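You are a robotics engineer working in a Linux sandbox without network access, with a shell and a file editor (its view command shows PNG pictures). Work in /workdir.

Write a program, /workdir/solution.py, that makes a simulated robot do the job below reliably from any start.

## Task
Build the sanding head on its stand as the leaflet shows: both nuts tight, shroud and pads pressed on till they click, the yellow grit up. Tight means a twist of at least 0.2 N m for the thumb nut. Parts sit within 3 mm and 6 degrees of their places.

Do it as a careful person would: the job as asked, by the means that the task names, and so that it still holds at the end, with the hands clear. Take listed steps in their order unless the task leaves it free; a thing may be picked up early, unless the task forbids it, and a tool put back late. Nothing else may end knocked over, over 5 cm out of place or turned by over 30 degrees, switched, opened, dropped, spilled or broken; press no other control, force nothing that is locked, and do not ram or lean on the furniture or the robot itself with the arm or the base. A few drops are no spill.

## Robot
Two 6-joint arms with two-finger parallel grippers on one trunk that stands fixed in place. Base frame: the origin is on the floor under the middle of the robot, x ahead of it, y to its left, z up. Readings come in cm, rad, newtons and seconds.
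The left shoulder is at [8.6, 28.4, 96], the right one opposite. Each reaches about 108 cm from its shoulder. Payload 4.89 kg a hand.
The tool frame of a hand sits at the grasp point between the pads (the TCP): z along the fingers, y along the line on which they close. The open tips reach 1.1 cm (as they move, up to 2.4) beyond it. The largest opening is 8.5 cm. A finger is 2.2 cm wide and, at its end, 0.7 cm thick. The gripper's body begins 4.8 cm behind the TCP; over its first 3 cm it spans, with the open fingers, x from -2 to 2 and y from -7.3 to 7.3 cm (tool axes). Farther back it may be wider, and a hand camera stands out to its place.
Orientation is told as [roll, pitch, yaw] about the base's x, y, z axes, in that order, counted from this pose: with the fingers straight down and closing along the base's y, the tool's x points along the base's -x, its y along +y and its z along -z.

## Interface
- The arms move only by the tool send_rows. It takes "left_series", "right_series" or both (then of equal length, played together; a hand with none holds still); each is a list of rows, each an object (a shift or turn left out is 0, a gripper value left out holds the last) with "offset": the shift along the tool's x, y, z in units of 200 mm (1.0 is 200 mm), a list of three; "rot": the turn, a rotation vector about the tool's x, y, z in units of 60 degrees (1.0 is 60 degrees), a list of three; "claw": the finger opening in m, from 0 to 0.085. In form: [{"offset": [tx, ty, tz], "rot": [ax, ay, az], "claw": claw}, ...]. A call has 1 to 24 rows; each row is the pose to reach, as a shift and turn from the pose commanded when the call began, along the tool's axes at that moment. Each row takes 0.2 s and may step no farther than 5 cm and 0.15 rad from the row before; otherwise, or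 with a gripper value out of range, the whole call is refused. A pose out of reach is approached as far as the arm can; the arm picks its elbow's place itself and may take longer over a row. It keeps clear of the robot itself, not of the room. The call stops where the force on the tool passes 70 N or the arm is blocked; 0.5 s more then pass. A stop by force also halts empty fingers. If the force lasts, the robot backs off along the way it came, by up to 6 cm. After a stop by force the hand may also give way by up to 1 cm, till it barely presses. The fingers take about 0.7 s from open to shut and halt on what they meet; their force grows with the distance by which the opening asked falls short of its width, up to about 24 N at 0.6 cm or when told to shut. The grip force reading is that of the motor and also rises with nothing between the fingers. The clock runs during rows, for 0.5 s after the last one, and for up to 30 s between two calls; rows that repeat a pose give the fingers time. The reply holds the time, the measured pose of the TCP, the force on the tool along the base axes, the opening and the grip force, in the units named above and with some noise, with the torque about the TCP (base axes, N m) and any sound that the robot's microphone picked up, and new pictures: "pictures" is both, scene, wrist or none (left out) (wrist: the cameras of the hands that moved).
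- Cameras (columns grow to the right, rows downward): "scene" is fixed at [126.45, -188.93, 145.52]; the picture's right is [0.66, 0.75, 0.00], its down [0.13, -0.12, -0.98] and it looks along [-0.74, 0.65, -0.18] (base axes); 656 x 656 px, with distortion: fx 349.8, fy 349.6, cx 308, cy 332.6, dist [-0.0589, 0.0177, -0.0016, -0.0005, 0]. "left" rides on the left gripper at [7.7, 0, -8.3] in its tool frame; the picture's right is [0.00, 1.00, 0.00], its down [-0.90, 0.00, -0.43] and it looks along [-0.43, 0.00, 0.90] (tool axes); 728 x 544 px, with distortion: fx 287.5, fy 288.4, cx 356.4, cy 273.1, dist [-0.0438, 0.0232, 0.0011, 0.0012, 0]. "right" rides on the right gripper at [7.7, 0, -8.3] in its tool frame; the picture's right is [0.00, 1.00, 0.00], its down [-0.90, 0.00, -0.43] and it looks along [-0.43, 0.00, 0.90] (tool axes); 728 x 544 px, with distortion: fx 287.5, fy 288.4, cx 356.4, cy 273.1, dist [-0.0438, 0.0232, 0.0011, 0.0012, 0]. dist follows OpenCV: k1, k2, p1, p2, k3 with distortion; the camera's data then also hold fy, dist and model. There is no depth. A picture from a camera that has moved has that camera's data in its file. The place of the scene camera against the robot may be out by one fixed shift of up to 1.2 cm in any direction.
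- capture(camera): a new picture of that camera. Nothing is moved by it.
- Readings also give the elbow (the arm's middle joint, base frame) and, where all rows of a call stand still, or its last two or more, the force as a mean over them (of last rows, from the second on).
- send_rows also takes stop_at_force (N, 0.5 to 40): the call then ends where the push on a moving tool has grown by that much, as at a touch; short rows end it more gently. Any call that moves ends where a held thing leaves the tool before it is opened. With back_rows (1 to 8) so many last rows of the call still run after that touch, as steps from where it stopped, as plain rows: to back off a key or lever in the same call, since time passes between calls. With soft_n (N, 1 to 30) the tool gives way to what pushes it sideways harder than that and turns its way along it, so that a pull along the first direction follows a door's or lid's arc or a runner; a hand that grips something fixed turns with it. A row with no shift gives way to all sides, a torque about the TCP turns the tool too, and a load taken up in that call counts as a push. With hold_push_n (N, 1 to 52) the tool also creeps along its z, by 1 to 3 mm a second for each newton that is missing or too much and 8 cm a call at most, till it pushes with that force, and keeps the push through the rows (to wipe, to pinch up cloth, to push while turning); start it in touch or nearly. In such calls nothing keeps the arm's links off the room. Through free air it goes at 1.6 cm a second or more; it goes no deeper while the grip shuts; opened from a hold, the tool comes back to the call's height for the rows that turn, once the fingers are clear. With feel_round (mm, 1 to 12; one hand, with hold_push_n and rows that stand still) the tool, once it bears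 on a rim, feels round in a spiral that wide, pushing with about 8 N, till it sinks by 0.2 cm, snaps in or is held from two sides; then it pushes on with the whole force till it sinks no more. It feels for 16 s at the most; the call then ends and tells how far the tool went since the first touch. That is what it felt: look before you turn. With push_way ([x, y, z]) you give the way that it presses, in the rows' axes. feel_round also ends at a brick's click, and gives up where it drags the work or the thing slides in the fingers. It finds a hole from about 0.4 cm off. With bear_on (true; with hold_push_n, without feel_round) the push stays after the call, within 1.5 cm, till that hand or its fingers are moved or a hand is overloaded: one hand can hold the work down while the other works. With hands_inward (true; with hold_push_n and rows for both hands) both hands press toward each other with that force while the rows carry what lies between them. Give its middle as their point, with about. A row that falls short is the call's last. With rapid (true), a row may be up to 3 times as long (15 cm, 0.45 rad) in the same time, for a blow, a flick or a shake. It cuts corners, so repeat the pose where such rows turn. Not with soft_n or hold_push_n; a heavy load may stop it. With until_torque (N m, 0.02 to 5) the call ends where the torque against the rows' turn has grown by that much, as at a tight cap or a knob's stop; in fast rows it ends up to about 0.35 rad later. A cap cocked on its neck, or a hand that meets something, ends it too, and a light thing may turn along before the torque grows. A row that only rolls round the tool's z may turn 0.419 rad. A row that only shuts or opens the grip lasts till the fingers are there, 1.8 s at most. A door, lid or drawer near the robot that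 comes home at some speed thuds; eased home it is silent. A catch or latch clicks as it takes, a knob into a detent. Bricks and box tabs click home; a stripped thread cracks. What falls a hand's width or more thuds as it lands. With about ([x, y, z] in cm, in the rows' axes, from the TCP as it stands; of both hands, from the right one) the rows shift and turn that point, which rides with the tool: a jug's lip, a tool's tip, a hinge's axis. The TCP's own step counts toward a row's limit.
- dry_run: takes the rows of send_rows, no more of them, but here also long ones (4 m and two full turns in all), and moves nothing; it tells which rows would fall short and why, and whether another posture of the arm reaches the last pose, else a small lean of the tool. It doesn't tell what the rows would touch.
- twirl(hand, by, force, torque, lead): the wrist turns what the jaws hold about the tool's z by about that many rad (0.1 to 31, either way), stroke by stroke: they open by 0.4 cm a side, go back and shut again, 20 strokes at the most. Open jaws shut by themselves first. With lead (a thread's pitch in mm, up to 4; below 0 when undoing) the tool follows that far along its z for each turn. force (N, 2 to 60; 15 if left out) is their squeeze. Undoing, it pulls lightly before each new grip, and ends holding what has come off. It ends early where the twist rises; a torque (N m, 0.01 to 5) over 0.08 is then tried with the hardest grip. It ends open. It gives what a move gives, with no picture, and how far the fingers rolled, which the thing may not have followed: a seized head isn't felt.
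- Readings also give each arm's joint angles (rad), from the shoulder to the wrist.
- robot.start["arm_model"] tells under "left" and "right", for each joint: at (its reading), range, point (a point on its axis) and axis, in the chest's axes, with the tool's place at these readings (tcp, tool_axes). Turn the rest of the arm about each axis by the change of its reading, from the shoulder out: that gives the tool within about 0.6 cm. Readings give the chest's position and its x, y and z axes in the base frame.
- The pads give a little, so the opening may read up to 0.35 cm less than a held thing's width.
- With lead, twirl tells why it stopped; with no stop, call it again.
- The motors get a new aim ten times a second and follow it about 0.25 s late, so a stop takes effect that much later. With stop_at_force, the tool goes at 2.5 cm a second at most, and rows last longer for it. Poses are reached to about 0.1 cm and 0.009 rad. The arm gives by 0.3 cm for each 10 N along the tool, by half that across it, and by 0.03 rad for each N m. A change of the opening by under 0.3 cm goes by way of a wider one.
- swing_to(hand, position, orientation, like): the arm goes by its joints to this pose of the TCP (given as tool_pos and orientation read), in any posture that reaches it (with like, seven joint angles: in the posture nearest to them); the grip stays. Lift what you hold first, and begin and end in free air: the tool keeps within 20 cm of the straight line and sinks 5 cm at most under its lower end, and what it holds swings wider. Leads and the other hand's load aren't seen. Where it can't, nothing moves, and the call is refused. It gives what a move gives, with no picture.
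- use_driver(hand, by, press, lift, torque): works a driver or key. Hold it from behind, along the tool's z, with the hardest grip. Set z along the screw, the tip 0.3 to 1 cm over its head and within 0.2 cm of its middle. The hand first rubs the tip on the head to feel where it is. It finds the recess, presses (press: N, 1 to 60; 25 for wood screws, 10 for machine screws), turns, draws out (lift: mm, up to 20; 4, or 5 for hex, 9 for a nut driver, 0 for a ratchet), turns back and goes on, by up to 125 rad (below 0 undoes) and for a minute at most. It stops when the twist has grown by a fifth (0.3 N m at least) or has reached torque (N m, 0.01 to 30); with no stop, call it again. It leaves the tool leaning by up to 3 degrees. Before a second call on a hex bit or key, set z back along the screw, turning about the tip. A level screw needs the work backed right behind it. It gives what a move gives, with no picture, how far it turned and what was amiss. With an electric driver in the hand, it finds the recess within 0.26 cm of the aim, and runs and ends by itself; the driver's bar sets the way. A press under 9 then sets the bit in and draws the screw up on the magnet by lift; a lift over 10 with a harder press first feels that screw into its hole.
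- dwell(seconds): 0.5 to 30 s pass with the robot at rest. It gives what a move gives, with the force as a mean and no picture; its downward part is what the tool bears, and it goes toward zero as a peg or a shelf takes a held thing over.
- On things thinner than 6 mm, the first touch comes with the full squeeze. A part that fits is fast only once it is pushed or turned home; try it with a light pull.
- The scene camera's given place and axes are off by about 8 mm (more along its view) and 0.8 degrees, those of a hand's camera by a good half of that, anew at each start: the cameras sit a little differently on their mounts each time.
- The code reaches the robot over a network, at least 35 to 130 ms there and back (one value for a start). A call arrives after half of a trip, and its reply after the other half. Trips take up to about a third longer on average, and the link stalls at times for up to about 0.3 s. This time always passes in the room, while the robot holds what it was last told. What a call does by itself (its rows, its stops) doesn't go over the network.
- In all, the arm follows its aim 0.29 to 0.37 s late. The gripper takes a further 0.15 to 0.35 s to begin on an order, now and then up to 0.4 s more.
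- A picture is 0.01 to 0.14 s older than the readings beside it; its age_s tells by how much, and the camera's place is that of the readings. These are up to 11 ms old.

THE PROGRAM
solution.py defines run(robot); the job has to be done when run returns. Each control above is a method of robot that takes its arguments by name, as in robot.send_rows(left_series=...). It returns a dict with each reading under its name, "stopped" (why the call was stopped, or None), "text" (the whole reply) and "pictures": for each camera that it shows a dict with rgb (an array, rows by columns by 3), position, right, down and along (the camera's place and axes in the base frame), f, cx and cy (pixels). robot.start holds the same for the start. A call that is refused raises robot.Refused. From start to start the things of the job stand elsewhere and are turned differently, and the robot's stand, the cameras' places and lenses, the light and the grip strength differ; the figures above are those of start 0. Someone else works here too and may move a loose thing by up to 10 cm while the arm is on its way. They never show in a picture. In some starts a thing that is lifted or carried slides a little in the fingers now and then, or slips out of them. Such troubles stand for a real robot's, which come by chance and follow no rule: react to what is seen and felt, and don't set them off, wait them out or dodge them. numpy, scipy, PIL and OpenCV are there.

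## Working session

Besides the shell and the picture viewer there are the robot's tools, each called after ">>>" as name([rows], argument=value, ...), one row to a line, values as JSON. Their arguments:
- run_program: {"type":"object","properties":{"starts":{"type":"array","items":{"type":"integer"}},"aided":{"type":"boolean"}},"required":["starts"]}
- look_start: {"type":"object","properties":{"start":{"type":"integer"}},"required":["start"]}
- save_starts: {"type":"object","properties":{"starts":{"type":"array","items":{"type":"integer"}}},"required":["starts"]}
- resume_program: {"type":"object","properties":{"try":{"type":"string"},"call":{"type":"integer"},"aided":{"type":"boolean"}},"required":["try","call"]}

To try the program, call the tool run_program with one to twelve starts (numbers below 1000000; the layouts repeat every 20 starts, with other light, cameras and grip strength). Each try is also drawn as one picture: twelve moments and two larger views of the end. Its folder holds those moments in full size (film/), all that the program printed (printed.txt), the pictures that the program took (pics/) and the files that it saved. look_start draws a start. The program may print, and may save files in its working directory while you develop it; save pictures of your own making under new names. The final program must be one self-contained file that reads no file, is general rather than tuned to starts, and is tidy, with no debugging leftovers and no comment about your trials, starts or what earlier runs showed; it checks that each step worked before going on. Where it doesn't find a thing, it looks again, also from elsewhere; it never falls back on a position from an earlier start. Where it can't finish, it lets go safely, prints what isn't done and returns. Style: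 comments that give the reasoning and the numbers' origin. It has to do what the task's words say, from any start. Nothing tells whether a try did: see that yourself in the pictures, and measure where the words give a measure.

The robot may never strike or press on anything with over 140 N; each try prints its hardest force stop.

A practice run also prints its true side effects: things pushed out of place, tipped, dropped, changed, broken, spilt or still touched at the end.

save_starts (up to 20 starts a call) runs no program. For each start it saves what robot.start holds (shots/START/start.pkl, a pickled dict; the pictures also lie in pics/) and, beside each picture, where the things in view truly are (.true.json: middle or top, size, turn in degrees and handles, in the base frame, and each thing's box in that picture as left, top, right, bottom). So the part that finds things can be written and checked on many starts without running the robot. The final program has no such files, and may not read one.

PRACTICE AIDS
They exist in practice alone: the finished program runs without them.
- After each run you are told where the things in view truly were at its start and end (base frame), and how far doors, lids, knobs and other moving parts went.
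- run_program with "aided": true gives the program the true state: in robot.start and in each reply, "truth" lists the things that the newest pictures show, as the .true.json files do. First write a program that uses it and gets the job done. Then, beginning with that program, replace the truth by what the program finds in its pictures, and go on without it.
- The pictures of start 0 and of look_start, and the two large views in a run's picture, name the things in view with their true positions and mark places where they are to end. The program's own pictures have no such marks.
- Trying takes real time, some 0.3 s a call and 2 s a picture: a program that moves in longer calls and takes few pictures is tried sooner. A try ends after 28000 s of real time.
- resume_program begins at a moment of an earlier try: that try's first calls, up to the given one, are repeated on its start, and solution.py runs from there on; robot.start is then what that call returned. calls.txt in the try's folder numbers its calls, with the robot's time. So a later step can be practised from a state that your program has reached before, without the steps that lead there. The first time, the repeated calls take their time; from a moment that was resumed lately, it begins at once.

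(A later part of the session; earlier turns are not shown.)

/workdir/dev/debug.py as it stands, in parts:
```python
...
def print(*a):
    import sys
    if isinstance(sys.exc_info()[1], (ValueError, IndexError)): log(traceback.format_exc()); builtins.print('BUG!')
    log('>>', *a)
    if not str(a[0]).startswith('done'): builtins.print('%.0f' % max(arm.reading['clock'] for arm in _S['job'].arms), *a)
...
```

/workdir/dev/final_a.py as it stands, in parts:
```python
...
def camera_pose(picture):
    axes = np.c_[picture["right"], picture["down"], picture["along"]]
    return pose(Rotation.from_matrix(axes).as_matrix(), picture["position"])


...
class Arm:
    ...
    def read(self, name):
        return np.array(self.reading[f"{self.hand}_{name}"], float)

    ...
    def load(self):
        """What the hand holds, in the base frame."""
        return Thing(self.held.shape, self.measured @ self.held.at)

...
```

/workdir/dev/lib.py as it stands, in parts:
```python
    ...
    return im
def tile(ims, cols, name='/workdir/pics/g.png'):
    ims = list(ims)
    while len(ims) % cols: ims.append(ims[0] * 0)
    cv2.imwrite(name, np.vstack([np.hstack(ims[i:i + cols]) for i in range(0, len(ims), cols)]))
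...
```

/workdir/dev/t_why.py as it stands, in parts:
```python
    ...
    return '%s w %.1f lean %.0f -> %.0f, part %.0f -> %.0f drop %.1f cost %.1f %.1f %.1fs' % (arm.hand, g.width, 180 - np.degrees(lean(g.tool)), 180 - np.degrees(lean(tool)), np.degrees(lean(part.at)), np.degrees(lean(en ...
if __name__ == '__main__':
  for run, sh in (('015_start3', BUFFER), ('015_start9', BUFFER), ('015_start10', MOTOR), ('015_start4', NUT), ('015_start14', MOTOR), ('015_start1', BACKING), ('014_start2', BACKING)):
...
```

>>> run_program(starts=[200,201,202,203,204,205,206])

```text
start 200: the program ran to its end; ended at 929 s after 492 calls; force stops 0; side effects: none; picture: runs/028_start200/film.png
truly, at the start (base frame, cm): adapter plate middle [48.7, 21.1, 78.1], turned 26.0 degrees; air motor middle [43.8, 38.8, 79.4], turned 74.0 degrees; rubber buffer middle [61.8, -11.6, 75.1], turned 118.0 degrees; rubber buffer middle [41.9, 7.3, 75.1], turned -92.0 degrees; dust fan middle [78.5, 11.6, 75.8], turned -11.0 degrees; thumb nut middle [60.9, 25.2, 76.0], turned -64.0 degrees; thumb nut middle [48.4, 9.5, 76.0], turned -73.0 degrees; dust shroud middle [88.6, -5.1, 76.1], turned 139.0 degrees; backing pad middle [77.1, -2.1, 75.9], turned -45.0 degrees; abrasive pad middle [71.1, -8.1, 76.5], turned -45.0 degrees; leaflet middle [80.6, 35.4, 87.3], turned -47.0 degrees; wrist stand middle [62.6, 12.4, 77.7], turned -45.0 degrees; sanding head kit board middle [62.6, 12.4, 75.0], turned -45.0 degrees
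truly, at the end (base frame, cm): adapter plate middle [62.5, 12.4, 82.1], turned -46.0 degrees; air motor middle [62.6, 12.4, 86.2], turned -46.0 degrees; rubber buffer middle [67.1, 7.8, 81.5], turned 138.0 degrees; thumb nut middle [58.0, 17.1, 84.2], turned -105.0 degrees; thumb nut middle [67.0, 7.7, 84.2], turned -16.0 degrees; dust shroud middle [62.6, 12.4, 89.1], turned 148.0 degrees; backing pad middle [62.6, 12.4, 91.3], turned -46.0 degrees; abrasive pad middle [62.6, 12.4, 92.6], turned -46.0 degrees
truly, parts that move: sander head turns from 0 (shut) to 70 (open) degrees: -0 at the start, -0 to -0 on the way, -0 at the end
done: fit the adapter plate
done: fit the rubber buffer
done: fit the rubber buffer
done: fit the air motor
nut twisted to 0.29 N m
done: fit and tighten the thumb nut
nut twisted to 0.32 N m
done: fit and tighten the thumb nut
done: fit the dust fan
done: fit and press the dust shroud
done: fit and press the backing pad
done: fit and press the abrasive pad

start 201: the program ran to its end; ended at 949 s after 498 calls; force stops 0; side effects: none; picture: runs/028_start201/film.png
truly, at the start (base frame, cm): adapter plate middle [75.0, 14.9, 78.1], turned -39.0 degrees; air motor middle [46.7, 20.7, 76.9], turned 45.0 degrees; rubber buffer middle [76.6, -14.9, 76.3], turned -97.0 degrees; rubber buffer middle [85.9, 2.0, 76.3], turned 65.0 degrees; dust fan middle [62.6, -13.9, 74.6], turned 101.0 degrees; thumb nut middle [74.2, -25.5, 74.8], turned 35.0 degrees; thumb nut middle [56.3, -6.9, 74.8], turned -180.0 degrees; dust shroud middle [105.7, -5.4, 75.3], turned -5.0 degrees; backing pad middle [91.2, -16.3, 75.9], turned -45.0 degrees; abrasive pad middle [85.2, -22.3, 76.5], turned -45.0 degrees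; wrist stand middle [76.7, -1.8, 77.7], turned -45.0 degrees; leaflet middle [92.4, 20.5, 87.3], turned -46.0 degrees; sanding head kit board middle [76.7, -1.8, 75.0], turned -45.0 degrees
truly, at the end (base frame, cm): adapter plate middle [76.8, -1.8, 82.1], turned -47.0 degrees; air motor middle [76.8, -1.8, 86.2], turned -47.0 degrees; rubber buffer middle [72.4, 2.8, 81.5], turned -77.0 degrees; rubber buffer middle [81.3, -6.6, 81.5], turned 68.0 degrees; dust fan middle [76.9, -1.8, 89.2], turned 103.0 degrees; thumb nut middle [72.3, 2.9, 84.2], turned 149.0 degrees; dust shroud middle [76.8, -1.8, 89.1], turned 78.0 degrees; backing pad middle [76.8, -1.8, 91.3], turned -47.0 degrees; abrasive pad middle [76.8, -1.8, 92.6], turned -47.0 degrees
done: fit the adapter plate
done: fit the rubber buffer
done: fit the rubber buffer
done: fit the air motor
trouble: the thumb nut has slipped
nut twisted to 0.33 N m
done: fit and tighten the thumb nut
nut twisted to 0.34 N m
done: fit and tighten the thumb nut
done: fit the dust fan
done: fit and press the dust shroud
done: fit and press the backing pad
done: fit and press the abrasive pad

start 202: the program ran to its end; ended at 893 s after 484 calls; force stops 0; side effects: none; picture: runs/028_start202/film.png
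truly, at the start (base frame, cm): adapter plate middle [50.4, 8.4, 78.1], turned 30.0 degrees; air motor middle [39.5, 13.7, 79.9], turned 53.0 degrees; rubber buffer middle [43.4, -4.2, 75.1], turned -175.0 degrees; rubber buffer middle [50.1, 18.6, 76.3], turned 149.0 degrees; dust fan middle [59.1, -22.6, 74.6], turned 150.0 degrees; thumb nut middle [66.3, -29.8, 74.8], turned 75.0 degrees; thumb nut middle [79.6, -9.9, 76.0], turned 120.0 degrees; dust shroud middle [85.1, -17.8, 76.5], turned 156.0 degrees; backing pad middle [75.1, 1.7, 75.9], turned -49.0 degrees; abrasive pad middle [74.6, -25.8, 76.5], turned -45.0 degrees; leaflet middle [79.8, 20.2, 87.3], turned -42.0 degrees; wrist stand middle [66.1, -5.3, 77.7], turned -45.0 degrees; sanding head kit board middle [66.1, -5.3, 75.0], turned -45.0 degrees
truly, at the end (base frame, cm): adapter plate middle [66.2, -5.2, 82.1], turned -47.0 degrees; air motor middle [66.2, -5.3, 86.2], turned -47.0 degrees; rubber buffer middle [70.6, -9.9, 81.5], turned -141.0 degrees; rubber buffer middle [61.7, -0.5, 81.5], turned 131.0 degrees; dust fan middle [66.3, -5.2, 89.2], turned 163.0 degrees; thumb nut middle [61.7, -0.5, 84.2], turned 73.0 degrees; thumb nut middle [70.6, -10.0, 84.2], turned 101.0 degrees; dust shroud middle [66.2, -5.3, 89.1], turned 178.0 degrees; backing pad middle [66.2, -5.3, 91.3], turned -47.0 degrees; abrasive pad middle [66.2, -5.3, 92.6], turned -47.0 degrees
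truly, parts that move: sander head turns from 0 (shut) to 70 (open) degrees: -0 at the start, -0 to -0 on the way, -0 at the end; forearm link turns from 0 (shut) to 90 (open) degrees: -0 at the start, -0 to -0 on the way, -0 at the end
done: fit the adapter plate
done: fit the rubber buffer
done: fit the rubber buffer
done: fit the air motor
nut twisted to 0.30 N m
done: fit and tighten the thumb nut
nut twisted to 0.31 N m
done: fit and tighten the thumb nut
done: fit the dust fan
done: fit and press the dust shroud
done: fit and press the backing pad
done: fit and press the abrasive pad

start 203: the program ran to its end; ended at 968 s after 520 calls; force stops 0; side effects: none; picture: runs/028_start203/film.png
truly, at the start (base frame, cm): adapter plate middle [67.7, 15.6, 78.1], turned -134.0 degrees; air motor middle [58.8, 22.5, 80.6], turned 30.0 degrees; rubber buffer middle [48.7, 4.8, 75.0], turned 140.0 degrees; rubber buffer middle [89.1, -25.6, 75.1], turned -176.0 degrees; dust fan middle [86.7, -2.8, 75.8], turned -134.0 degrees; thumb nut middle [68.3, -7.5, 76.0], turned -102.0 degrees; thumb nut middle [57.1, 9.1, 76.0], turned -83.0 degrees; dust shroud middle [104.5, -6.2, 75.3], turned 133.0 degrees; backing pad middle [89.4, -14.6, 75.9], turned 136.0 degrees; abrasive pad middle [81.7, -18.7, 76.5], turned -45.0 degrees; leaflet middle [85.2, 29.4, 87.3], turned -42.0 degrees
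truly, at the end (base frame, cm): adapter plate middle [73.2, 1.7, 82.1], turned 134.0 degrees; air motor middle [73.3, 1.7, 86.2], turned -47.0 degrees; rubber buffer middle [77.7, -2.9, 81.5], turned 130.0 degrees; rubber buffer middle [68.8, 6.5, 81.5], turned -166.0 degrees; dust fan middle [73.2, 1.8, 89.2], turned -137.0 degrees; thumb nut middle [77.7, -3.0, 84.2], turned -32.0 degrees; thumb nut middle [68.7, 6.5, 84.2], turned -111.0 degrees; dust shroud middle [73.3, 1.7, 89.1], turned 131.0 degrees; backing pad middle [73.3, 1.7, 91.3], turned 133.0 degrees; abrasive pad middle [73.3, 1.7, 92.6], turned -47.0 degrees
truly, parts that move: sander head turns from 0 (shut) to 70 (open) degrees: -0 at the start, -0 to -0 on the way, -0 at the end
done: fit the adapter plate
done: fit the rubber buffer
done: fit the rubber buffer
done: fit the air motor
nut twisted to 0.33 N m
done: fit and tighten the thumb nut
nut twisted to 0.32 N m
done: fit and tighten the thumb nut
done: fit the dust fan
done: fit and press the dust shroud
done: fit and press the backing pad
done: fit and press the abrasive pad

start 204: the program ran to its end; ended at 951 s after 500 calls; force stops 0; side effects: none; picture: runs/028_start204/film.png
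truly, at the start (base frame, cm): adapter plate middle [50.2, -1.7, 78.0], turned -63.0 degrees; air motor middle [49.3, 18.6, 80.6], turned 45.0 degrees; rubber buffer middle [68.1, 10.3, 76.3], turned -47.0 degrees; rubber buffer middle [66.5, 19.3, 76.3], turned 75.0 degrees; dust fan middle [75.3, 8.8, 75.8], turned 73.0 degrees; thumb nut middle [43.5, 22.3, 74.8], turned -156.0 degrees; thumb nut middle [60.0, -14.1, 74.8], turned -77.0 degrees; dust shroud middle [94.6, -8.7, 76.1], turned 157.0 degrees; backing pad middle [90.0, -18.6, 75.6], turned -65.0 degrees; abrasive pad middle [74.6, -18.7, 76.5], turned -45.0 degrees; wrist stand middle [66.1, 1.8, 77.7], turned -45.0 degrees; sanding head kit board middle [66.1, 1.8, 75.0], turned -45.0 degrees; leaflet middle [86.9, 24.6, 87.3], turned -44.0 degrees
truly, at the end (base frame, cm): adapter plate middle [66.1, 1.9, 82.1], turned -47.0 degrees; air motor middle [66.0, 1.9, 86.2], turned -47.0 degrees; rubber buffer middle [61.7, 6.5, 81.5], turned -68.0 degrees; rubber buffer middle [70.5, -2.8, 81.5], turned 59.0 degrees; dust fan middle [66.1, 1.9, 89.2], turned 73.0 degrees; thumb nut middle [70.6, -2.9, 84.2], turned 162.0 degrees; thumb nut middle [61.6, 6.6, 84.2], turned -138.0 degrees; dust shroud middle [66.0, 1.9, 89.1], turned 155.0 degrees; backing pad middle [66.0, 1.9, 91.3], turned -47.0 degrees; abrasive pad middle [66.0, 1.9, 92.6], turned -46.0 degrees
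done: fit the adapter plate
done: fit the rubber buffer
done: fit the rubber buffer
trouble: the right hand didn't arrive: stopped in row 9 (right hand): the held thing left the tool; the commanded pose is now the measured one
done: fit the air motor
nut twisted to 0.31 N m
done: fit and tighten the thumb nut
nut twisted to 0.34 N m
done: fit and tighten the thumb nut
done: fit the dust fan
done: fit and press the dust shroud
done: fit and press the backing pad
done: fit and press the abrasive pad

start 205: the program ran to its end; ended at 879 s after 481 calls; force stops 0; side effects: none; picture: runs/028_start205/film.png
truly, at the start (base frame, cm): adapter plate middle [59.3, 32.2, 78.1], turned 46.0 degrees; air motor middle [41.6, 37.5, 79.9], turned -91.0 degrees; rubber buffer middle [44.1, 21.1, 76.3], turned -86.0 degrees; rubber buffer middle [73.5, 26.8, 76.3], turned 51.0 degrees; dust fan middle [80.6, 16.8, 75.8], turned 61.0 degrees; thumb nut middle [50.0, 5.6, 74.8], turned -170.0 degrees; thumb nut middle [67.6, 32.1, 76.0], turned 4.0 degrees; dust shroud middle [91.2, 4.2, 76.5], turned -150.0 degrees; backing pad middle [84.8, -3.3, 75.9], turned 143.0 degrees; abrasive pad middle [74.6, -4.6, 76.5], turned -45.0 degrees; leaflet middle [81.2, 41.0, 87.3], turned -41.0 degrees; wrist stand middle [66.1, 15.9, 77.7], turned -45.0 degrees; sanding head kit board middle [66.1, 15.9, 75.0], turned -45.0 degrees
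truly, at the end (base frame, cm): adapter plate middle [66.1, 16.0, 82.1], turned -46.0 degrees; air motor middle [66.1, 16.0, 86.2], turned -47.0 degrees; rubber buffer middle [70.6, 11.3, 81.5], turned 45.0 degrees; thumb nut middle [61.6, 20.7, 84.2], turned -173.0 degrees; thumb nut middle [70.6, 11.3, 84.2], turned 62.0 degrees; dust shroud middle [66.1, 16.0, 89.1], turned -144.0 degrees; backing pad middle [66.1, 16.0, 91.3], turned 133.0 degrees; abrasive pad middle [66.1, 16.0, 92.6], turned -47.0 degrees
truly, parts that move: sander head turns from 0 (shut) to 70 (open) degrees: -0 at the start, -0 to -0 on the way, -0 at the end; forearm link turns from 0 (shut) to 90 (open) degrees: -0 at the start, -0 to -0 on the way, -0 at the end
done: fit the adapter plate
done: fit the rubber buffer
done: fit the rubber buffer
done: fit the air motor
nut twisted to 0.32 N m
done: fit and tighten the thumb nut
nut twisted to 0.31 N m
done: fit and tighten the thumb nut
done: fit the dust fan
done: fit and press the dust shroud
done: fit and press the backing pad
done: fit and press the abrasive pad

start 206: the program ran to its end; ended at 893 s after 468 calls; force stops 0; side effects: none; picture: runs/028_start206/film.png
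truly, at the start (base frame, cm): adapter plate middle [48.4, 19.4, 78.1], turned 45.0 degrees; air motor middle [40.8, 28.6, 80.6], turned 51.0 degrees; rubber buffer middle [42.1, -0.8, 75.1], turned 28.0 degrees; rubber buffer middle [64.8, -17.5, 75.1], turned 62.0 degrees; dust fan middle [76.8, 4.2, 75.8], turned -11.0 degrees; thumb nut middle [66.5, 17.2, 76.0], turned -144.0 degrees; thumb nut middle [62.0, 23.3, 76.0], turned -166.0 degrees; dust shroud middle [85.1, -1.3, 76.5], turned 9.0 degrees; backing pad middle [73.5, -5.7, 75.9], turned -45.0 degrees; abrasive pad middle [67.5, -11.7, 76.5], turned -45.0 degrees; leaflet middle [71.6, 37.1, 87.3], turned -53.0 degrees; wrist stand middle [59.0, 8.8, 77.7], turned -45.0 degrees; sanding head kit board middle [59.0, 8.8, 75.0], turned -45.0 degrees
truly, at the end (base frame, cm): adapter plate middle [59.1, 8.8, 82.1], turned -47.0 degrees; air motor middle [59.1, 8.8, 86.2], turned -47.0 degrees; rubber buffer middle [63.5, 4.0, 81.5], turned 66.0 degrees; thumb nut middle [63.5, 4.1, 84.2], turned -90.0 degrees; thumb nut middle [54.6, 13.5, 84.2], turned 168.0 degrees; dust shroud middle [59.1, 8.8, 89.1], turned 6.0 degrees; backing pad middle [59.1, 8.8, 91.3], turned -46.0 degrees; abrasive pad middle [59.1, 8.8, 92.6], turned -46.0 degrees; leaflet middle [71.6, 37.1, 87.3], turned -53.0 degrees
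truly, parts that move: sander head turns from 0 (shut) to 70 (open) degrees: -0 at the start, -0 to -0 on the way, -0 at the end; forearm link turns from 0 (shut) to 90 (open) degrees: -0 at the start, -0 to -0 on the way, -0 at the end
done: fit the adapter plate
done: fit the rubber buffer
done: fit the rubber buffer
done: fit the air motor
nut twisted to 0.33 N m
done: fit and tighten the thumb nut
nut twisted to 0.32 N m
done: fit and tighten the thumb nut
done: fit the dust fan
done: fit and press the dust shroud
done: fit and press the backing pad
done: fit and press the abrasive pad
```

```bash
cd /workdir && md5sum solution.py dev/final_a.py && ls runs/028_start201/pics | tail -6
```

```text
f453b614dda343391ed3b29047b0584c  solution.py
f453b614dda343391ed3b29047b0584c  dev/final_a.py
539_right.json
539_right.png
545_right.json
545_right.png
547_right.json
547_right.png
```

>>> run_program(starts=[207,208,209,210,211,212,213])

```text
start 207: the program ran to its end; ended at 857 s after 472 calls; force stops 0; side effects: none; picture: runs/029_start207/film.png
truly, at the start (base frame, cm): adapter plate middle [70.0, -0.6, 78.1], turned 128.0 degrees; air motor middle [41.0, 5.2, 80.6], turned 31.0 degrees; rubber buffer middle [54.2, -21.9, 75.1], turned -25.0 degrees; rubber buffer middle [40.4, -8.1, 75.1], turned -99.0 degrees; dust fan middle [78.8, -13.1, 75.8], turned -45.0 degrees; thumb nut middle [64.2, -31.4, 74.8], turned -24.0 degrees; thumb nut middle [80.5, -30.8, 76.0], turned -41.0 degrees; dust shroud middle [90.4, -21.4, 76.3], turned -53.0 degrees; backing pad middle [77.1, -23.3, 75.9], turned -45.0 degrees; abrasive pad middle [71.1, -29.3, 76.5], turned -45.0 degrees; wrist stand middle [62.6, -8.8, 77.7], turned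 -45.0 degrees; sanding head kit board middle [62.6, -8.8, 75.0], turned -45.0 degrees
truly, at the end (base frame, cm): adapter plate middle [62.6, -8.8, 82.1], turned 134.0 degrees; air motor middle [62.5, -8.8, 86.2], turned -47.0 degrees; rubber buffer middle [67.0, -13.5, 81.5], turned -30.0 degrees; rubber buffer middle [58.1, -4.1, 81.5], turned -127.0 degrees; dust fan middle [62.5, -8.8, 89.2], turned -33.0 degrees; thumb nut middle [58.1, -4.1, 84.2], turned -115.0 degrees; thumb nut middle [67.0, -13.5, 84.2], turned 78.0 degrees; dust shroud middle [62.5, -8.8, 89.1], turned -24.0 degrees; backing pad middle [62.5, -8.8, 91.3], turned -47.0 degrees; abrasive pad middle [62.5, -8.8, 92.6], turned -47.0 degrees
truly, parts that move: sander head turns from 0 (shut) to 70 (open) degrees: -0 at the start, -0 to -0 on the way, -0 at the end; forearm link turns from 0 (shut) to 90 (open) degrees: -0 at the start, -0 to -0 on the way, -0 at the end
done: fit the adapter plate
done: fit the rubber buffer
done: fit the rubber buffer
done: fit the air motor
nut twisted to 0.34 N m
done: fit and tighten the thumb nut
nut twisted to 0.33 N m
done: fit and tighten the thumb nut
done: fit the dust fan
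done: fit and press the dust shroud
trouble: the backing pad has slipped
done: fit and press the backing pad
done: fit and press the abrasive pad

start 208: the program ran to its end; ended at 1075 s after 589 calls; force stops 0; side effects: none; picture: runs/029_start208/film.png
truly, at the start (base frame, cm): adapter plate middle [38.9, 24.1, 76.9], turned -109.0 degrees; air motor middle [45.8, 15.1, 80.6], turned 45.0 degrees; rubber buffer middle [40.0, -1.8, 75.1], turned -46.0 degrees; rubber buffer middle [67.8, -14.4, 76.3], turned 160.0 degrees; dust fan middle [89.4, -26.2, 74.6], turned -114.0 degrees; thumb nut middle [47.9, -8.3, 74.8], turned -129.0 degrees; thumb nut middle [79.7, -27.2, 75.1], turned 147.0 degrees; dust shroud middle [90.9, -9.1, 76.0], turned -109.0 degrees; backing pad middle [78.8, -6.6, 75.9], turned 32.0 degrees; abrasive pad middle [71.1, -22.3, 76.5], turned -45.0 degrees; leaflet middle [77.0, 22.3, 87.3], turned -50.0 degrees; wrist stand middle [62.6, -1.8, 77.7], turned -45.0 degrees; sanding head kit board middle [62.6, -1.8, 75.0], turned -45.0 degrees
truly, at the end (base frame, cm): adapter plate middle [62.6, -1.7, 82.1], turned 133.0 degrees; air motor middle [62.7, -1.7, 86.2], turned -47.0 degrees; rubber buffer middle [58.1, 3.0, 81.5], turned -44.0 degrees; rubber buffer middle [67.0, -6.4, 81.5], turned 177.0 degrees; thumb nut middle [67.1, -6.4, 84.2], turned -147.0 degrees; thumb nut middle [58.1, 3.1, 84.2], turned 144.0 degrees; dust shroud middle [62.7, -1.7, 89.1], turned -90.0 degrees; backing pad middle [62.7, -1.7, 91.3], turned -47.0 degrees; abrasive pad middle [62.7, -1.7, 92.6], turned -47.0 degrees
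truly, parts that move: sander head turns from 0 (shut) to 70 (open) degrees: -0 at the start, -0 to -0 on the way, -0 at the end
done: fit the adapter plate
done: fit the rubber buffer
done: fit the rubber buffer
done: fit the air motor
trouble: the right hand didn't arrive: stopped in row 8 (right hand): the held thing left the tool; the commanded pose is now the measured one
nut twisted to 0.28 N m
done: fit and tighten the thumb nut
nut twisted to 0.28 N m
done: fit and tighten the thumb nut
done: fit the dust fan
done: fit and press the dust shroud
done: fit and press the backing pad
trouble: the abrasive pad has slid too far down in the fingers
trouble: the right hand didn't arrive: stopped in row 11 (right hand): the held thing left the tool; the commanded pose is now the measured one
done: fit and press the abrasive pad

start 209: the program ran to its end; ended at 1057 s after 563 calls; force stops 0; side effects: none; picture: runs/029_start209/film.png
truly, at the start (base frame, cm): adapter plate middle [65.7, 22.0, 78.1], turned 163.0 degrees; air motor middle [51.0, 19.7, 80.6], turned -58.0 degrees; rubber buffer middle [96.2, -0.8, 75.0], turned -45.0 degrees; rubber buffer middle [63.9, -6.5, 76.3], turned 82.0 degrees; dust fan middle [75.8, 13.9, 75.8], turned -17.0 degrees; thumb nut middle [55.8, -3.7, 74.8], turned -99.0 degrees; thumb nut middle [77.6, -27.0, 74.8], turned 174.0 degrees; dust shroud middle [94.7, -21.1, 76.0], turned 135.0 degrees; backing pad middle [85.6, -8.5, 75.9], turned -132.0 degrees; abrasive pad middle [81.7, -18.7, 76.5], turned -45.0 degrees; wrist stand middle [73.2, 1.8, 77.7], turned -45.0 degrees; sanding head kit board middle [73.2, 1.8, 75.0], turned -45.0 degrees; leaflet middle [91.4, 24.8, 87.3], turned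 -51.0 degrees
truly, at the end (base frame, cm): adapter plate middle [73.3, 1.8, 82.1], turned 134.0 degrees; air motor middle [73.3, 1.8, 86.2], turned -47.0 degrees; rubber buffer middle [68.9, 6.5, 81.5], turned -157.0 degrees; rubber buffer middle [77.8, -2.8, 81.5], turned 84.0 degrees; dust fan middle [73.4, 1.9, 89.2], turned -30.0 degrees; thumb nut middle [77.8, -2.9, 84.2], turned -93.0 degrees; thumb nut middle [68.8, 6.5, 84.2], turned 174.0 degrees; dust shroud middle [73.3, 1.8, 89.1], turned 155.0 degrees; backing pad middle [73.3, 1.8, 91.3], turned 134.0 degrees; abrasive pad middle [73.3, 1.8, 92.6], turned -46.0 degrees
truly, parts that move: sander head turns from 0 (shut) to 70 (open) degrees: -0 at the start, -0 to -0 on the way, -0 at the end; forearm link turns from 0 (shut) to 90 (open) degrees: -0 at the start, -0 to -0 on the way, -0 at the end
done: fit the adapter plate
done: fit the rubber buffer
trouble: the rubber buffer isn't where it was
done: fit the rubber buffer
done: fit the air motor
nut twisted to 0.32 N m
done: fit and tighten the thumb nut
nut twisted to 0.30 N m
done: fit and tighten the thumb nut
done: fit the dust fan
done: fit and press the dust shroud
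done: fit and press the backing pad
done: fit and press the abrasive pad

start 210: the program ran to its end; ended at 1201 s after 640 calls; force stops 0; side effects: none; picture: runs/029_start210/film.png
truly, at the start (base frame, cm): adapter plate middle [45.0, 19.0, 78.1], turned -130.0 degrees; air motor middle [34.1, 35.9, 76.9], turned 32.0 degrees; rubber buffer middle [65.1, -15.2, 75.1], turned -127.0 degrees; rubber buffer middle [69.0, -17.1, 75.1], turned -23.0 degrees; dust fan middle [92.6, 13.2, 74.6], turned 64.0 degrees; thumb nut middle [61.7, 30.1, 76.0], turned 88.0 degrees; thumb nut middle [63.1, 24.9, 76.0], turned -70.0 degrees; dust shroud middle [80.0, 2.6, 76.5], turned 27.0 degrees; backing pad middle [73.3, 16.5, 75.9], turned 132.0 degrees; abrasive pad middle [71.1, -8.1, 76.5], turned -45.0 degrees; leaflet middle [79.4, 37.9, 87.3], turned -40.0 degrees; wrist stand middle [62.6, 12.4, 77.7], turned -45.0 degrees
truly, at the end (base frame, cm): adapter plate middle [62.5, 12.3, 82.1], turned 133.0 degrees; air motor middle [62.6, 12.3, 86.2], turned 133.0 degrees; rubber buffer middle [67.0, 7.6, 81.5], turned -97.0 degrees; thumb nut middle [67.0, 7.6, 84.2], turned 20.0 degrees; dust shroud middle [62.6, 12.3, 89.1], turned 36.0 degrees; backing pad middle [62.6, 12.3, 91.3], turned 133.0 degrees; abrasive pad middle [62.6, 12.3, 92.6], turned -47.0 degrees
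done: fit the adapter plate
trouble: the rubber buffer isn't on its seat
done: fit the rubber buffer
done: fit the rubber buffer
done: fit the air motor
trouble: the left hand didn't arrive: stopped in row 16 (left hand): the held thing left the tool; the commanded pose is now the measured one
nut twisted to 0.35 N m
done: fit and tighten the thumb nut
nut twisted to 0.32 N m
done: fit and tighten the thumb nut
done: fit the dust fan
done: fit and press the dust shroud
done: fit and press the backing pad
done: fit and press the abrasive pad

start 211: the program ran to its end; ended at 920 s after 489 calls; force stops 0; side effects: none; picture: runs/029_start211/film.png
truly, at the start (base frame, cm): adapter plate middle [59.0, 15.9, 78.1], turned 45.0 degrees; air motor middle [45.4, 27.4, 79.9], turned 178.0 degrees; rubber buffer middle [70.3, -17.5, 75.1], turned 34.0 degrees; rubber buffer middle [52.8, -0.8, 75.1], turned 85.0 degrees; dust fan middle [84.3, 6.6, 75.8], turned 127.0 degrees; thumb nut middle [64.9, -9.9, 75.1], turned 176.0 degrees; thumb nut middle [73.0, 13.4, 76.0], turned -117.0 degrees; dust shroud middle [92.1, -1.6, 76.5], turned -124.0 degrees; backing pad middle [84.1, -9.2, 75.9], turned -45.0 degrees; abrasive pad middle [78.1, -15.2, 76.5], turned -45.0 degrees; wrist stand middle [69.7, 5.3, 77.7], turned -45.0 degrees; sanding head kit board middle [69.7, 5.3, 75.0], turned -45.0 degrees; leaflet middle [86.5, 25.9, 87.3], turned -46.0 degrees
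truly, at the end (base frame, cm): adapter plate middle [69.7, 5.3, 82.1], turned -47.0 degrees; air motor middle [69.7, 5.3, 86.2], turned 133.0 degrees; rubber buffer middle [74.2, 0.6, 81.5], turned 43.0 degrees; rubber buffer middle [65.3, 10.1, 81.5], turned 96.0 degrees; dust fan middle [69.8, 5.3, 89.2], turned 148.0 degrees; thumb nut middle [65.2, 10.1, 84.2], turned 178.0 degrees; thumb nut middle [74.2, 0.6, 84.2], turned -75.0 degrees; dust shroud middle [69.7, 5.3, 89.1], turned -143.0 degrees; backing pad middle [69.7, 5.3, 91.3], turned -46.0 degrees; abrasive pad middle [69.7, 5.3, 92.6], turned -46.0 degrees
done: fit the adapter plate
done: fit the rubber buffer
done: fit the rubber buffer
done: fit the air motor
nut twisted to 0.33 N m
done: fit and tighten the thumb nut
nut twisted to 0.31 N m
done: fit and tighten the thumb nut
done: fit the dust fan
done: fit and press the dust shroud
done: fit and press the backing pad
done: fit and press the abrasive pad

start 212: the program ran to its end; ended at 1097 s after 640 calls; force stops 0; side effects: none; picture: runs/029_start212/film.png
truly, at the start (base frame, cm): adapter plate middle [48.4, 19.4, 78.1], turned 45.0 degrees; air motor middle [33.9, 24.3, 80.6], turned 60.0 degrees; rubber buffer middle [75.1, 4.2, 76.3], turned -5.0 degrees; rubber buffer middle [63.6, -16.1, 75.1], turned 135.0 degrees; dust fan middle [68.9, 12.4, 75.8], turned 65.0 degrees; thumb nut middle [47.4, 2.9, 76.0], turned 51.0 degrees; thumb nut middle [63.9, 18.8, 76.0], turned -151.0 degrees; dust shroud middle [86.0, -3.1, 76.5], turned -102.0 degrees; backing pad middle [54.5, -2.2, 75.9], turned 137.0 degrees; abrasive pad middle [67.5, -11.7, 76.5], turned -45.0 degrees; leaflet middle [85.1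, 24.9, 87.3], turned -49.0 degrees; wrist stand middle [59.0, 8.8, 77.7], turned -45.0 degrees; sanding head kit board middle [59.0, 8.8, 75.0], turned -45.0 degrees
truly, at the end (base frame, cm): adapter plate middle [59.1, 8.8, 82.1], turned -46.0 degrees; air motor middle [59.1, 8.8, 86.2], turned -46.0 degrees; rubber buffer middle [63.6, 4.1, 81.5], turned -2.0 degrees; dust fan middle [59.1, 8.8, 89.2], turned 59.0 degrees; thumb nut middle [63.6, 4.1, 84.2], turned 18.0 degrees; thumb nut middle [54.6, 13.5, 84.2], turned 95.0 degrees; dust shroud middle [59.1, 8.8, 89.1], turned -80.0 degrees; backing pad middle [59.1, 8.8, 91.3], turned 134.0 degrees; abrasive pad middle [59.1, 8.8, 92.6], turned -46.0 degrees
truly, parts that move: sander head turns from 0 (shut) to 70 (open) degrees: -0 at the start, -0 to -0 on the way, -0 at the end; forearm link turns from 0 (shut) to 90 (open) degrees: -0 at the start, -0 to -0 on the way, -0 at the end
trouble: the left hand didn't arrive: stopped in row 11 (left hand): the held thing left the tool; the commanded pose is now the measured one
done: fit the adapter plate
done: fit the rubber buffer
done: fit the rubber buffer
done: fit the air motor
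trouble: the left hand didn't arrive: stopped in row 8 (left hand): the held thing left the tool; the commanded pose is now the measured one
nut twisted to 0.32 N m
done: fit and tighten the thumb nut
trouble: the thumb nut doesn't go on
nut twisted to 0.34 N m
done: fit and tighten the thumb nut
done: fit the dust fan
done: fit and press the dust shroud
done: fit and press the backing pad
done: fit and press the abrasive pad

start 213: the program ran to its end; ended at 938 s after 510 calls; force stops 0; side effects: none; picture: runs/029_start213/film.png
truly, at the start (base frame, cm): adapter plate middle [59.0, 15.9, 78.1], turned 45.0 degrees; air motor middle [50.7, 31.8, 79.9], turned 146.0 degrees; rubber buffer middle [86.9, 1.3, 76.3], turned -177.0 degrees; dust fan middle [72.5, -19.9, 74.6], turned -135.0 degrees; thumb nut middle [58.8, -9.3, 74.8], turned 96.0 degrees; thumb nut middle [89.4, -18.1, 74.8], turned 43.0 degrees; dust shroud middle [100.5, -1.5, 75.3], turned -179.0 degrees; backing pad middle [84.1, -9.2, 75.9], turned -45.0 degrees; abrasive pad middle [78.1, -15.2, 76.5], turned -45.0 degrees; wrist stand middle [69.7, 5.3, 77.7], turned -45.0 degrees; leaflet middle [83.7, 33.4, 87.3], turned -45.0 degrees; sanding head kit board middle [69.7, 5.3, 75.0], turned -45.0 degrees
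truly, at the end (base frame, cm): adapter plate middle [69.6, 5.4, 82.1], turned -46.0 degrees; air motor middle [69.6, 5.3, 86.2], turned 133.0 degrees; rubber buffer middle [74.1, 0.7, 81.5], turned -171.0 degrees; rubber buffer middle [65.1, 10.0, 81.5], turned 17.0 degrees; dust fan middle [69.6, 5.3, 89.2], turned -121.0 degrees; thumb nut middle [74.1, 0.6, 84.2], turned 164.0 degrees; thumb nut middle [65.1, 10.1, 84.2], turned 44.0 degrees; dust shroud middle [69.6, 5.3, 89.1], turned -159.0 degrees; backing pad middle [69.6, 5.3, 91.3], turned -46.0 degrees; abrasive pad middle [69.6, 5.3, 92.6], turned -46.0 degrees
done: fit the adapter plate
done: fit the rubber buffer
done: fit the rubber buffer
done: fit the air motor
nut twisted to 0.35 N m
done: fit and tighten the thumb nut
nut twisted to 0.35 N m
done: fit and tighten the thumb nut
done: fit the dust fan
done: fit and press the dust shroud
done: fit and press the backing pad
done: fit and press the abrasive pad
```

```bash
cd /workdir && cat > dev/ends.py <<'E'
import sys, glob, json, re, cv2, numpy as np
exec(open('/workdir/dev/final_a.py').read())
stands = {0:(62.6,12.4),1:(76.7,-1.8),2:(66.1,-5.3),3:(73.2,1.8),4:(66.1,1.8),5:(66.1,15.9),6:(59,8.8),7:(62.6,-8.8),8:(62.6,-1.8),9:(73.2,1.8),10:(62.6,12.4),11:(69.7,5.3),12:(59,8.8),13:(69.7,5.3),14:(62.6,-1.8),15:(62.6,5.3),16:(69.7,5.3),17:(66.1,-5.3),18:(73.2,1.8),19:(48,4.5)}
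def crop(f, centre, half, size=240):
    j = json.load(open(f[:-3] + 'json')); im = cv2.imread(f)
    l = (np.array(centre) - j['position']) @ np.c_[j['right'], j['down'], j['along']]
    c = np.array([j['cx'], j['cy']]) + j['f'] * l[:2] / l[2]; r = j['f'] * half / l[2]
    M = np.array([[size / 2 / r, 0, size / 2 - c[0] * size / 2 / r], [0, size / 2 / r, size / 2 - c[1] * size / 2 / r]])
    out = cv2.warpAffine(im, M, (size, size), flags=cv2.INTER_CUBIC)
    cv2.putText(out, f.split('start')[1][:3] + ' ' + f.split('/')[-1][:3], (3, 14), 0, 0.45, (0, 255, 0), 1)
    return out
if __name__ == '__main__':
    tiles = []
    for run in sys.argv[1:]:
        fs = sorted(glob.glob(f'/workdir/runs/{run}/pics/*.png')); s = stands[int(run.split('start')[1]) % 20]
        tiles.append(crop(fs[-1], (*s, 86), 10.5))
    while len(tiles) % 5: tiles.append(tiles[0] * 0)
    cv2.imwrite('/workdir/pics/g.png', np.vstack([np.hstack(tiles[i:i + 5]) for i in range(0, len(tiles), 5)]))
E
python3 dev/ends.py $(ls runs | grep -E "^02[89]_"); cat runs/028_start201/pics/547_right.json | head -c 400; ls runs/029_start210/pics/*.png | xargs -n1 basename | tr '\n' ' '
```

```text
{"position": [74.72, -4.84, 113.34], "right": [0.8624, 0.4823, 0.1537], "down": [0.4557, -0.8719, 0.1792], "along": [0.2205, -0.0844, -0.9718], "f": 287.5, "cx": 356.4, "cy": 273.1, "fy": 288.4, "dist": [-0.0438, 0.0232, 0.0011, 0.0012, 0], "model": "radial", "age_s": 0.125}000_left.png 000_right.png 000_scene.png 004_right.png 006_right.png 009_right.png 011_right.png 014_right.png 016_right.png 019_right.png 023_left.png 025_left.png 028_left.png 031_left.png 033_left.png 036_left.png 038_left.png 041_left.png 043_left.png 062_left.png 065_left.png 067_left.png 075_left.png 078_left.png 115_left.png 117_left.png 120_left.png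 122_left.png 129_left.png 132_left.png 231_left.png 233_left.png 235_left.png 237_left.png 239_left.png 241_left.png 244_left.png 246_left.png 248_left.png 254_left.png 258_left.png 277_left.png 279_left.png 281_left.png 284_left.png 290_left.png 293_left.png 303_left.png 305_left.png 307_left.png 309_left.png 316_left.png 319_left.png 321_left.png 323_left.png 332_left.png 334_left.png 336_left.png 338_left.png 345_left.png 350_left.png 352_left.png 354_left.png 356_left.png 358_left.png 365_left.png 368_left.png 389_left.png 391_left.png 393_left.png 469_left.png 471_left.png 473_left.png 475_left.png 481_left.png 485_left.png 497_left.png 499_left.png 501_left.png 575_left.png 577_left.png 579_left.png 581_left.png 587_left.png 590_left.png 599_left.png 601_left.png 603_left.png 605_left.png 611_left.png 614_left.png 616_left.png 623_left.png 625_left.png 627_left.png 632_left.png 634_left.png 636_left.png 638_left.png 644_left.png 647_left.png 655_left.png 657_left.png 659_left.png 663_left.png 665_left.png 667_left.png 670_left.png 676_left.png 679_left.png 686_left.png 688_left.png 690_left.png 694_left.png 696_left.png 
```

View /workdir/pics/g.png

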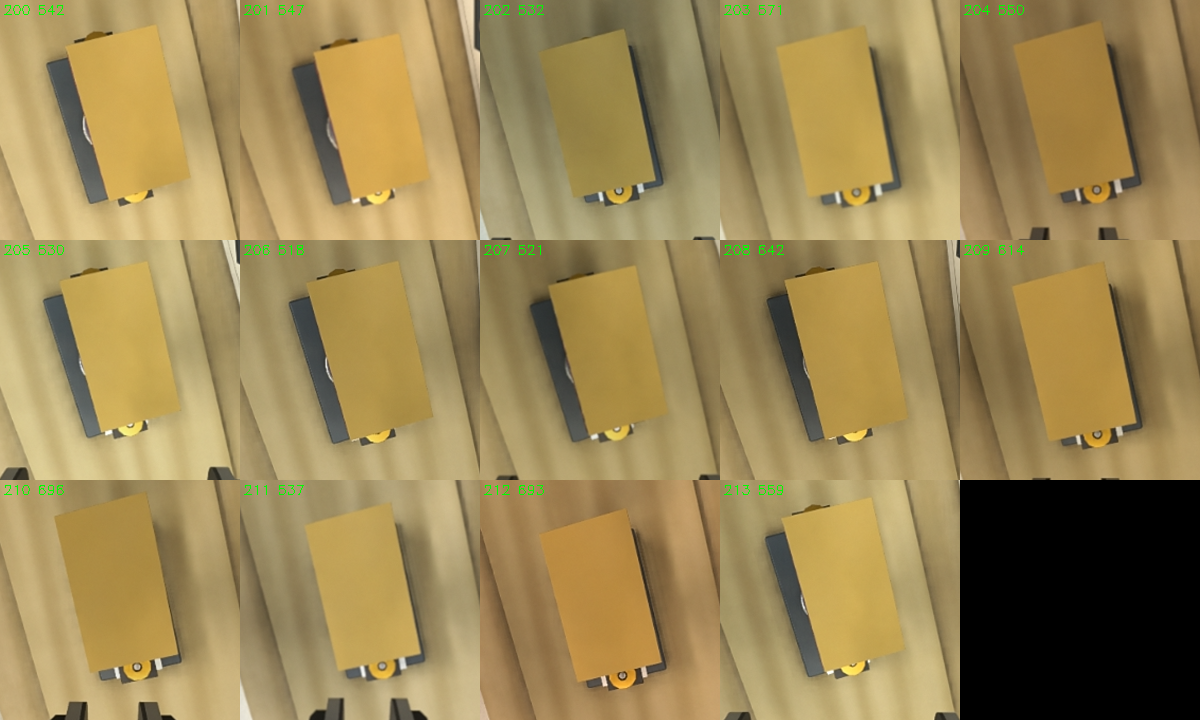

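```bash
cd /workdir && cat > dev/ends2.py <<'E'
exec(open('/workdir/dev/ends.py').read().split("if __name__")[0])
tiles = []
for run in sys.argv[1:]:
    fs = sorted(glob.glob(f'/workdir/runs/{run}/pics/*.png'))[-34:]; s = stands[int(run.split('start')[1]) % 20]
    scores = []
    for f in fs:
        j = json.load(open(f[:-3] + 'json')); d = np.array(j['position']) - (*s, 90)
        im = crop(f, (*s, 90), 3.5, 60).astype(float)[16:]
        scores.append(((im[..., 0] > im[..., 1] + 3) & (im[..., 0] > im[..., 2] - 2)).mean() * (np.linalg.norm(d) < 24) * (np.hypot(*d[:2]) < 8))
    good = [f for f, x in zip(fs, scores) if x > 0.7 * max(scores)]
    tiles.append(crop(good[-1], (*s, 86), 10))
while len(tiles) % 5: tiles.append(tiles[0] * 0)
cv2.imwrite('/workdir/pics/g.png', np.vstack([np.hstack(tiles[i:i + 5]) for i in range(0, len(tiles), 5)]))
E
python3 dev/ends2.py $(ls runs | grep -E "^02[89]_")
python3 - <<'E'
exec(open('/workdir/dev/ends.py').read().split("if __name__")[0])
t=[crop(f'/workdir/runs/029_start210/pics/{n}_left.png',(62.6,12.4,82),11,300) for n in (129,132,231,233,235,237,244,248)]
cv2.imwrite('/workdir/pics/g0.png', np.vstack([np.hstack(t[:4]),np.hstack(t[4:])]))
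E
ls runs/029_start212/pics/*.png | xargs -n1 basename | tr '\n' ' ' | cut -c560-1250
```

```text
left.png 166_left.png 168_left.png 170_left.png 177_left.png 180_left.png 182_left.png 195_left.png 197_left.png 199_left.png 201_left.png 208_left.png 213_left.png 215_left.png 218_left.png 220_left.png 222_left.png 229_left.png 232_left.png 248_left.png 250_left.png 252_left.png 331_left.png 333_left.png 335_left.png 337_left.png 344_left.png 347_left.png 446_left.png 448_left.png 450_left.png 452_left.png 454_left.png 456_left.png 470_left.png 472_left.png 474_left.png 476_left.png 478_left.png 484_left.png 487_left.png 500_left.png 502_left.png 504_left.png 577_left.png 579_left.png 581_left.png 583_left.png 589_left.png 592_left.png 600_left.png 603_left.png 606_right.png 608_r
```

View /workdir/pics/g.png

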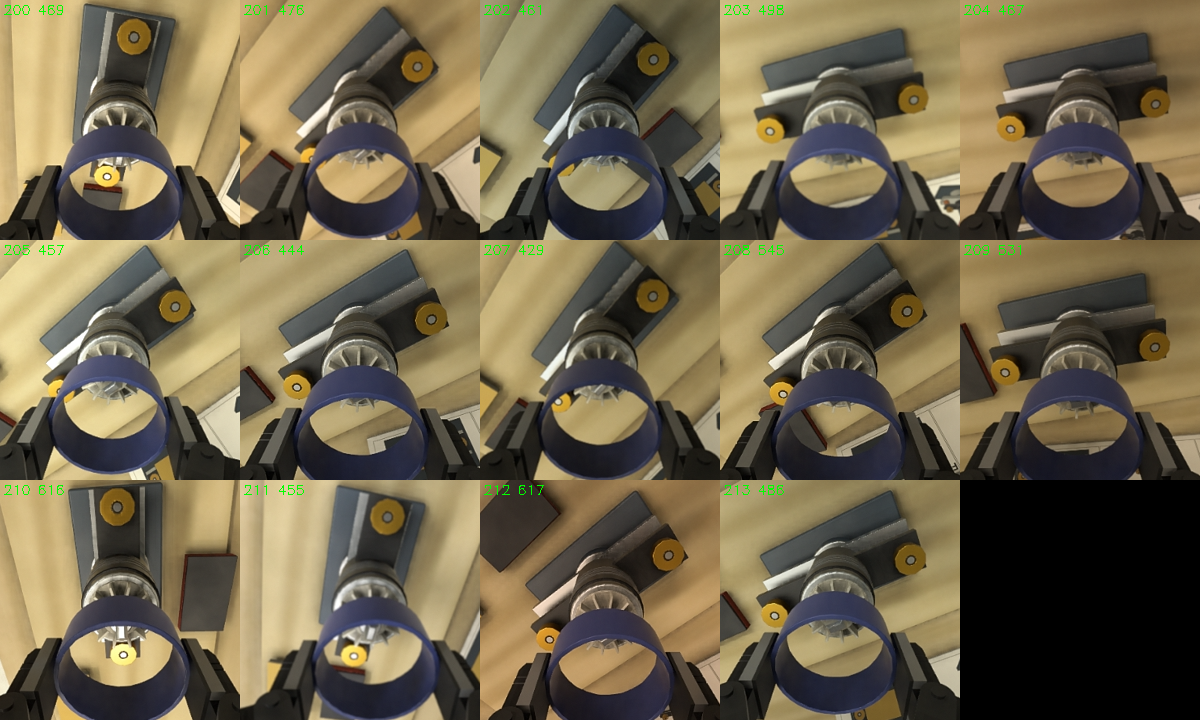

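View /workdir/pics/g0.png

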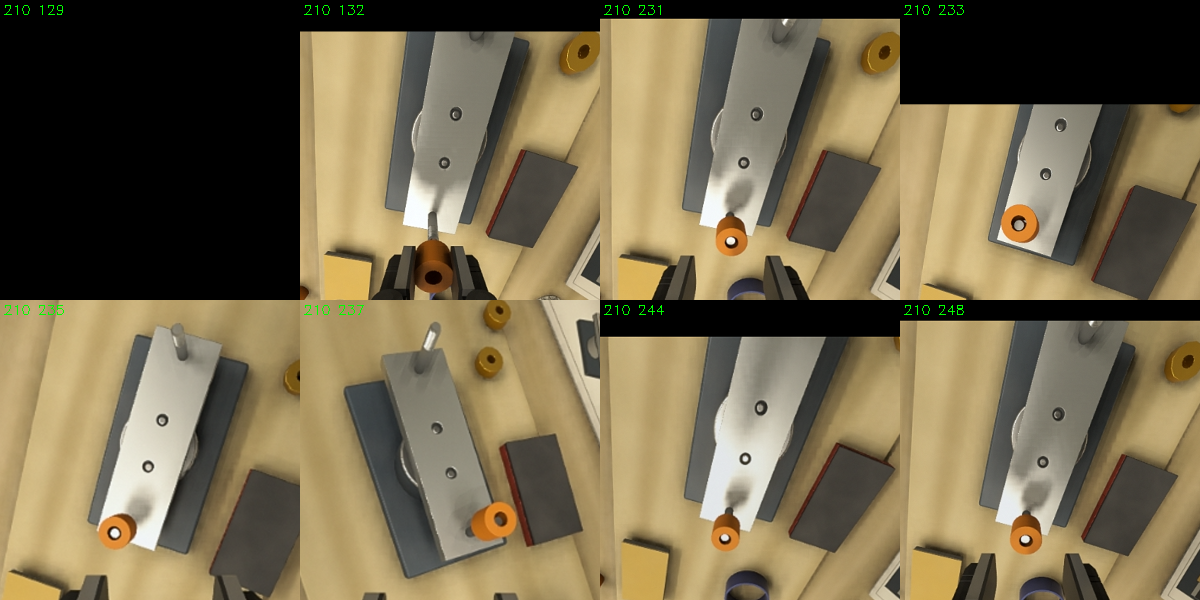

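```bash
cd /workdir && md5sum solution.py dev/final_a.py && wc -l solution.py && python3 -c "import ast;ast.parse(open('solution.py').read());print('ok')" && grep -nE "open\(|pickle|truth|imwrite|\.save\(" solution.py | head; sed -n 1,60p solution.py
```

```text
f453b614dda343391ed3b29047b0584c  solution.py
f453b614dda343391ed3b29047b0584c  dev/final_a.py
2218 solution.py
ok
"""Build the sanding head on its stand, in the order of the leaflet.

The hands' cameras find the stand and the parts. Their colours tell roughly where they are, and a
fit of their known shapes to the edges in several pictures tells it to about a millimetre. Since the
cameras sit a little differently each time, they are first calibrated on the stand.

Each part is looked at closely, gripped, measured in the fingers together with its seat, and lowered
with a light stop by force. Then it is seen to sit there; a nut is turned till the wrist feels it
tight, and the shroud and the pads are pressed till they click. A part that has been moved or has
slipped is searched for anew, and righted if it lies on its side or upside down.
"""

import collections
import contextlib
import functools
import itertools

import cv2
import numpy as np
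from scipy import ndimage
from scipy.spatial.transform import Rotation

# ----------------------------------------------------------------------------------------------
# Geometry. Lengths are cm and angles rad; a pose is a 4 x 4 matrix.
# ----------------------------------------------------------------------------------------------

UP = np.array([0.0, 0.0, 1.0])
FINGERS_DOWN = np.diag([-1.0, 1.0, -1.0])  # the tool's axes at the orientation [0, 0, 0]
HANDS = ("left", "right")


def unit(v):
    return np.asarray(v, float) / (np.linalg.norm(v) + 1e-12)


def turn(vector):
    return cv2.Rodrigues(np.asarray(vector, float))[0]


def turn_vector(matrix):
    return Rotation.from_matrix(matrix[:3, :3]).as_rotvec()


def pose(rotation=np.eye(3), place=(0, 0, 0)):
    result = np.eye(4)
    result[:3, :3], result[:3, 3] = rotation, place
    return result


def shift(x, y, z):
    return pose(place=(x, y, z))


def spin(angle):
    return pose(turn(UP * angle))


def inverse(a):
    return pose(a[:3, :3].T, -a[:3, :3].T @ a[:3, 3])
```

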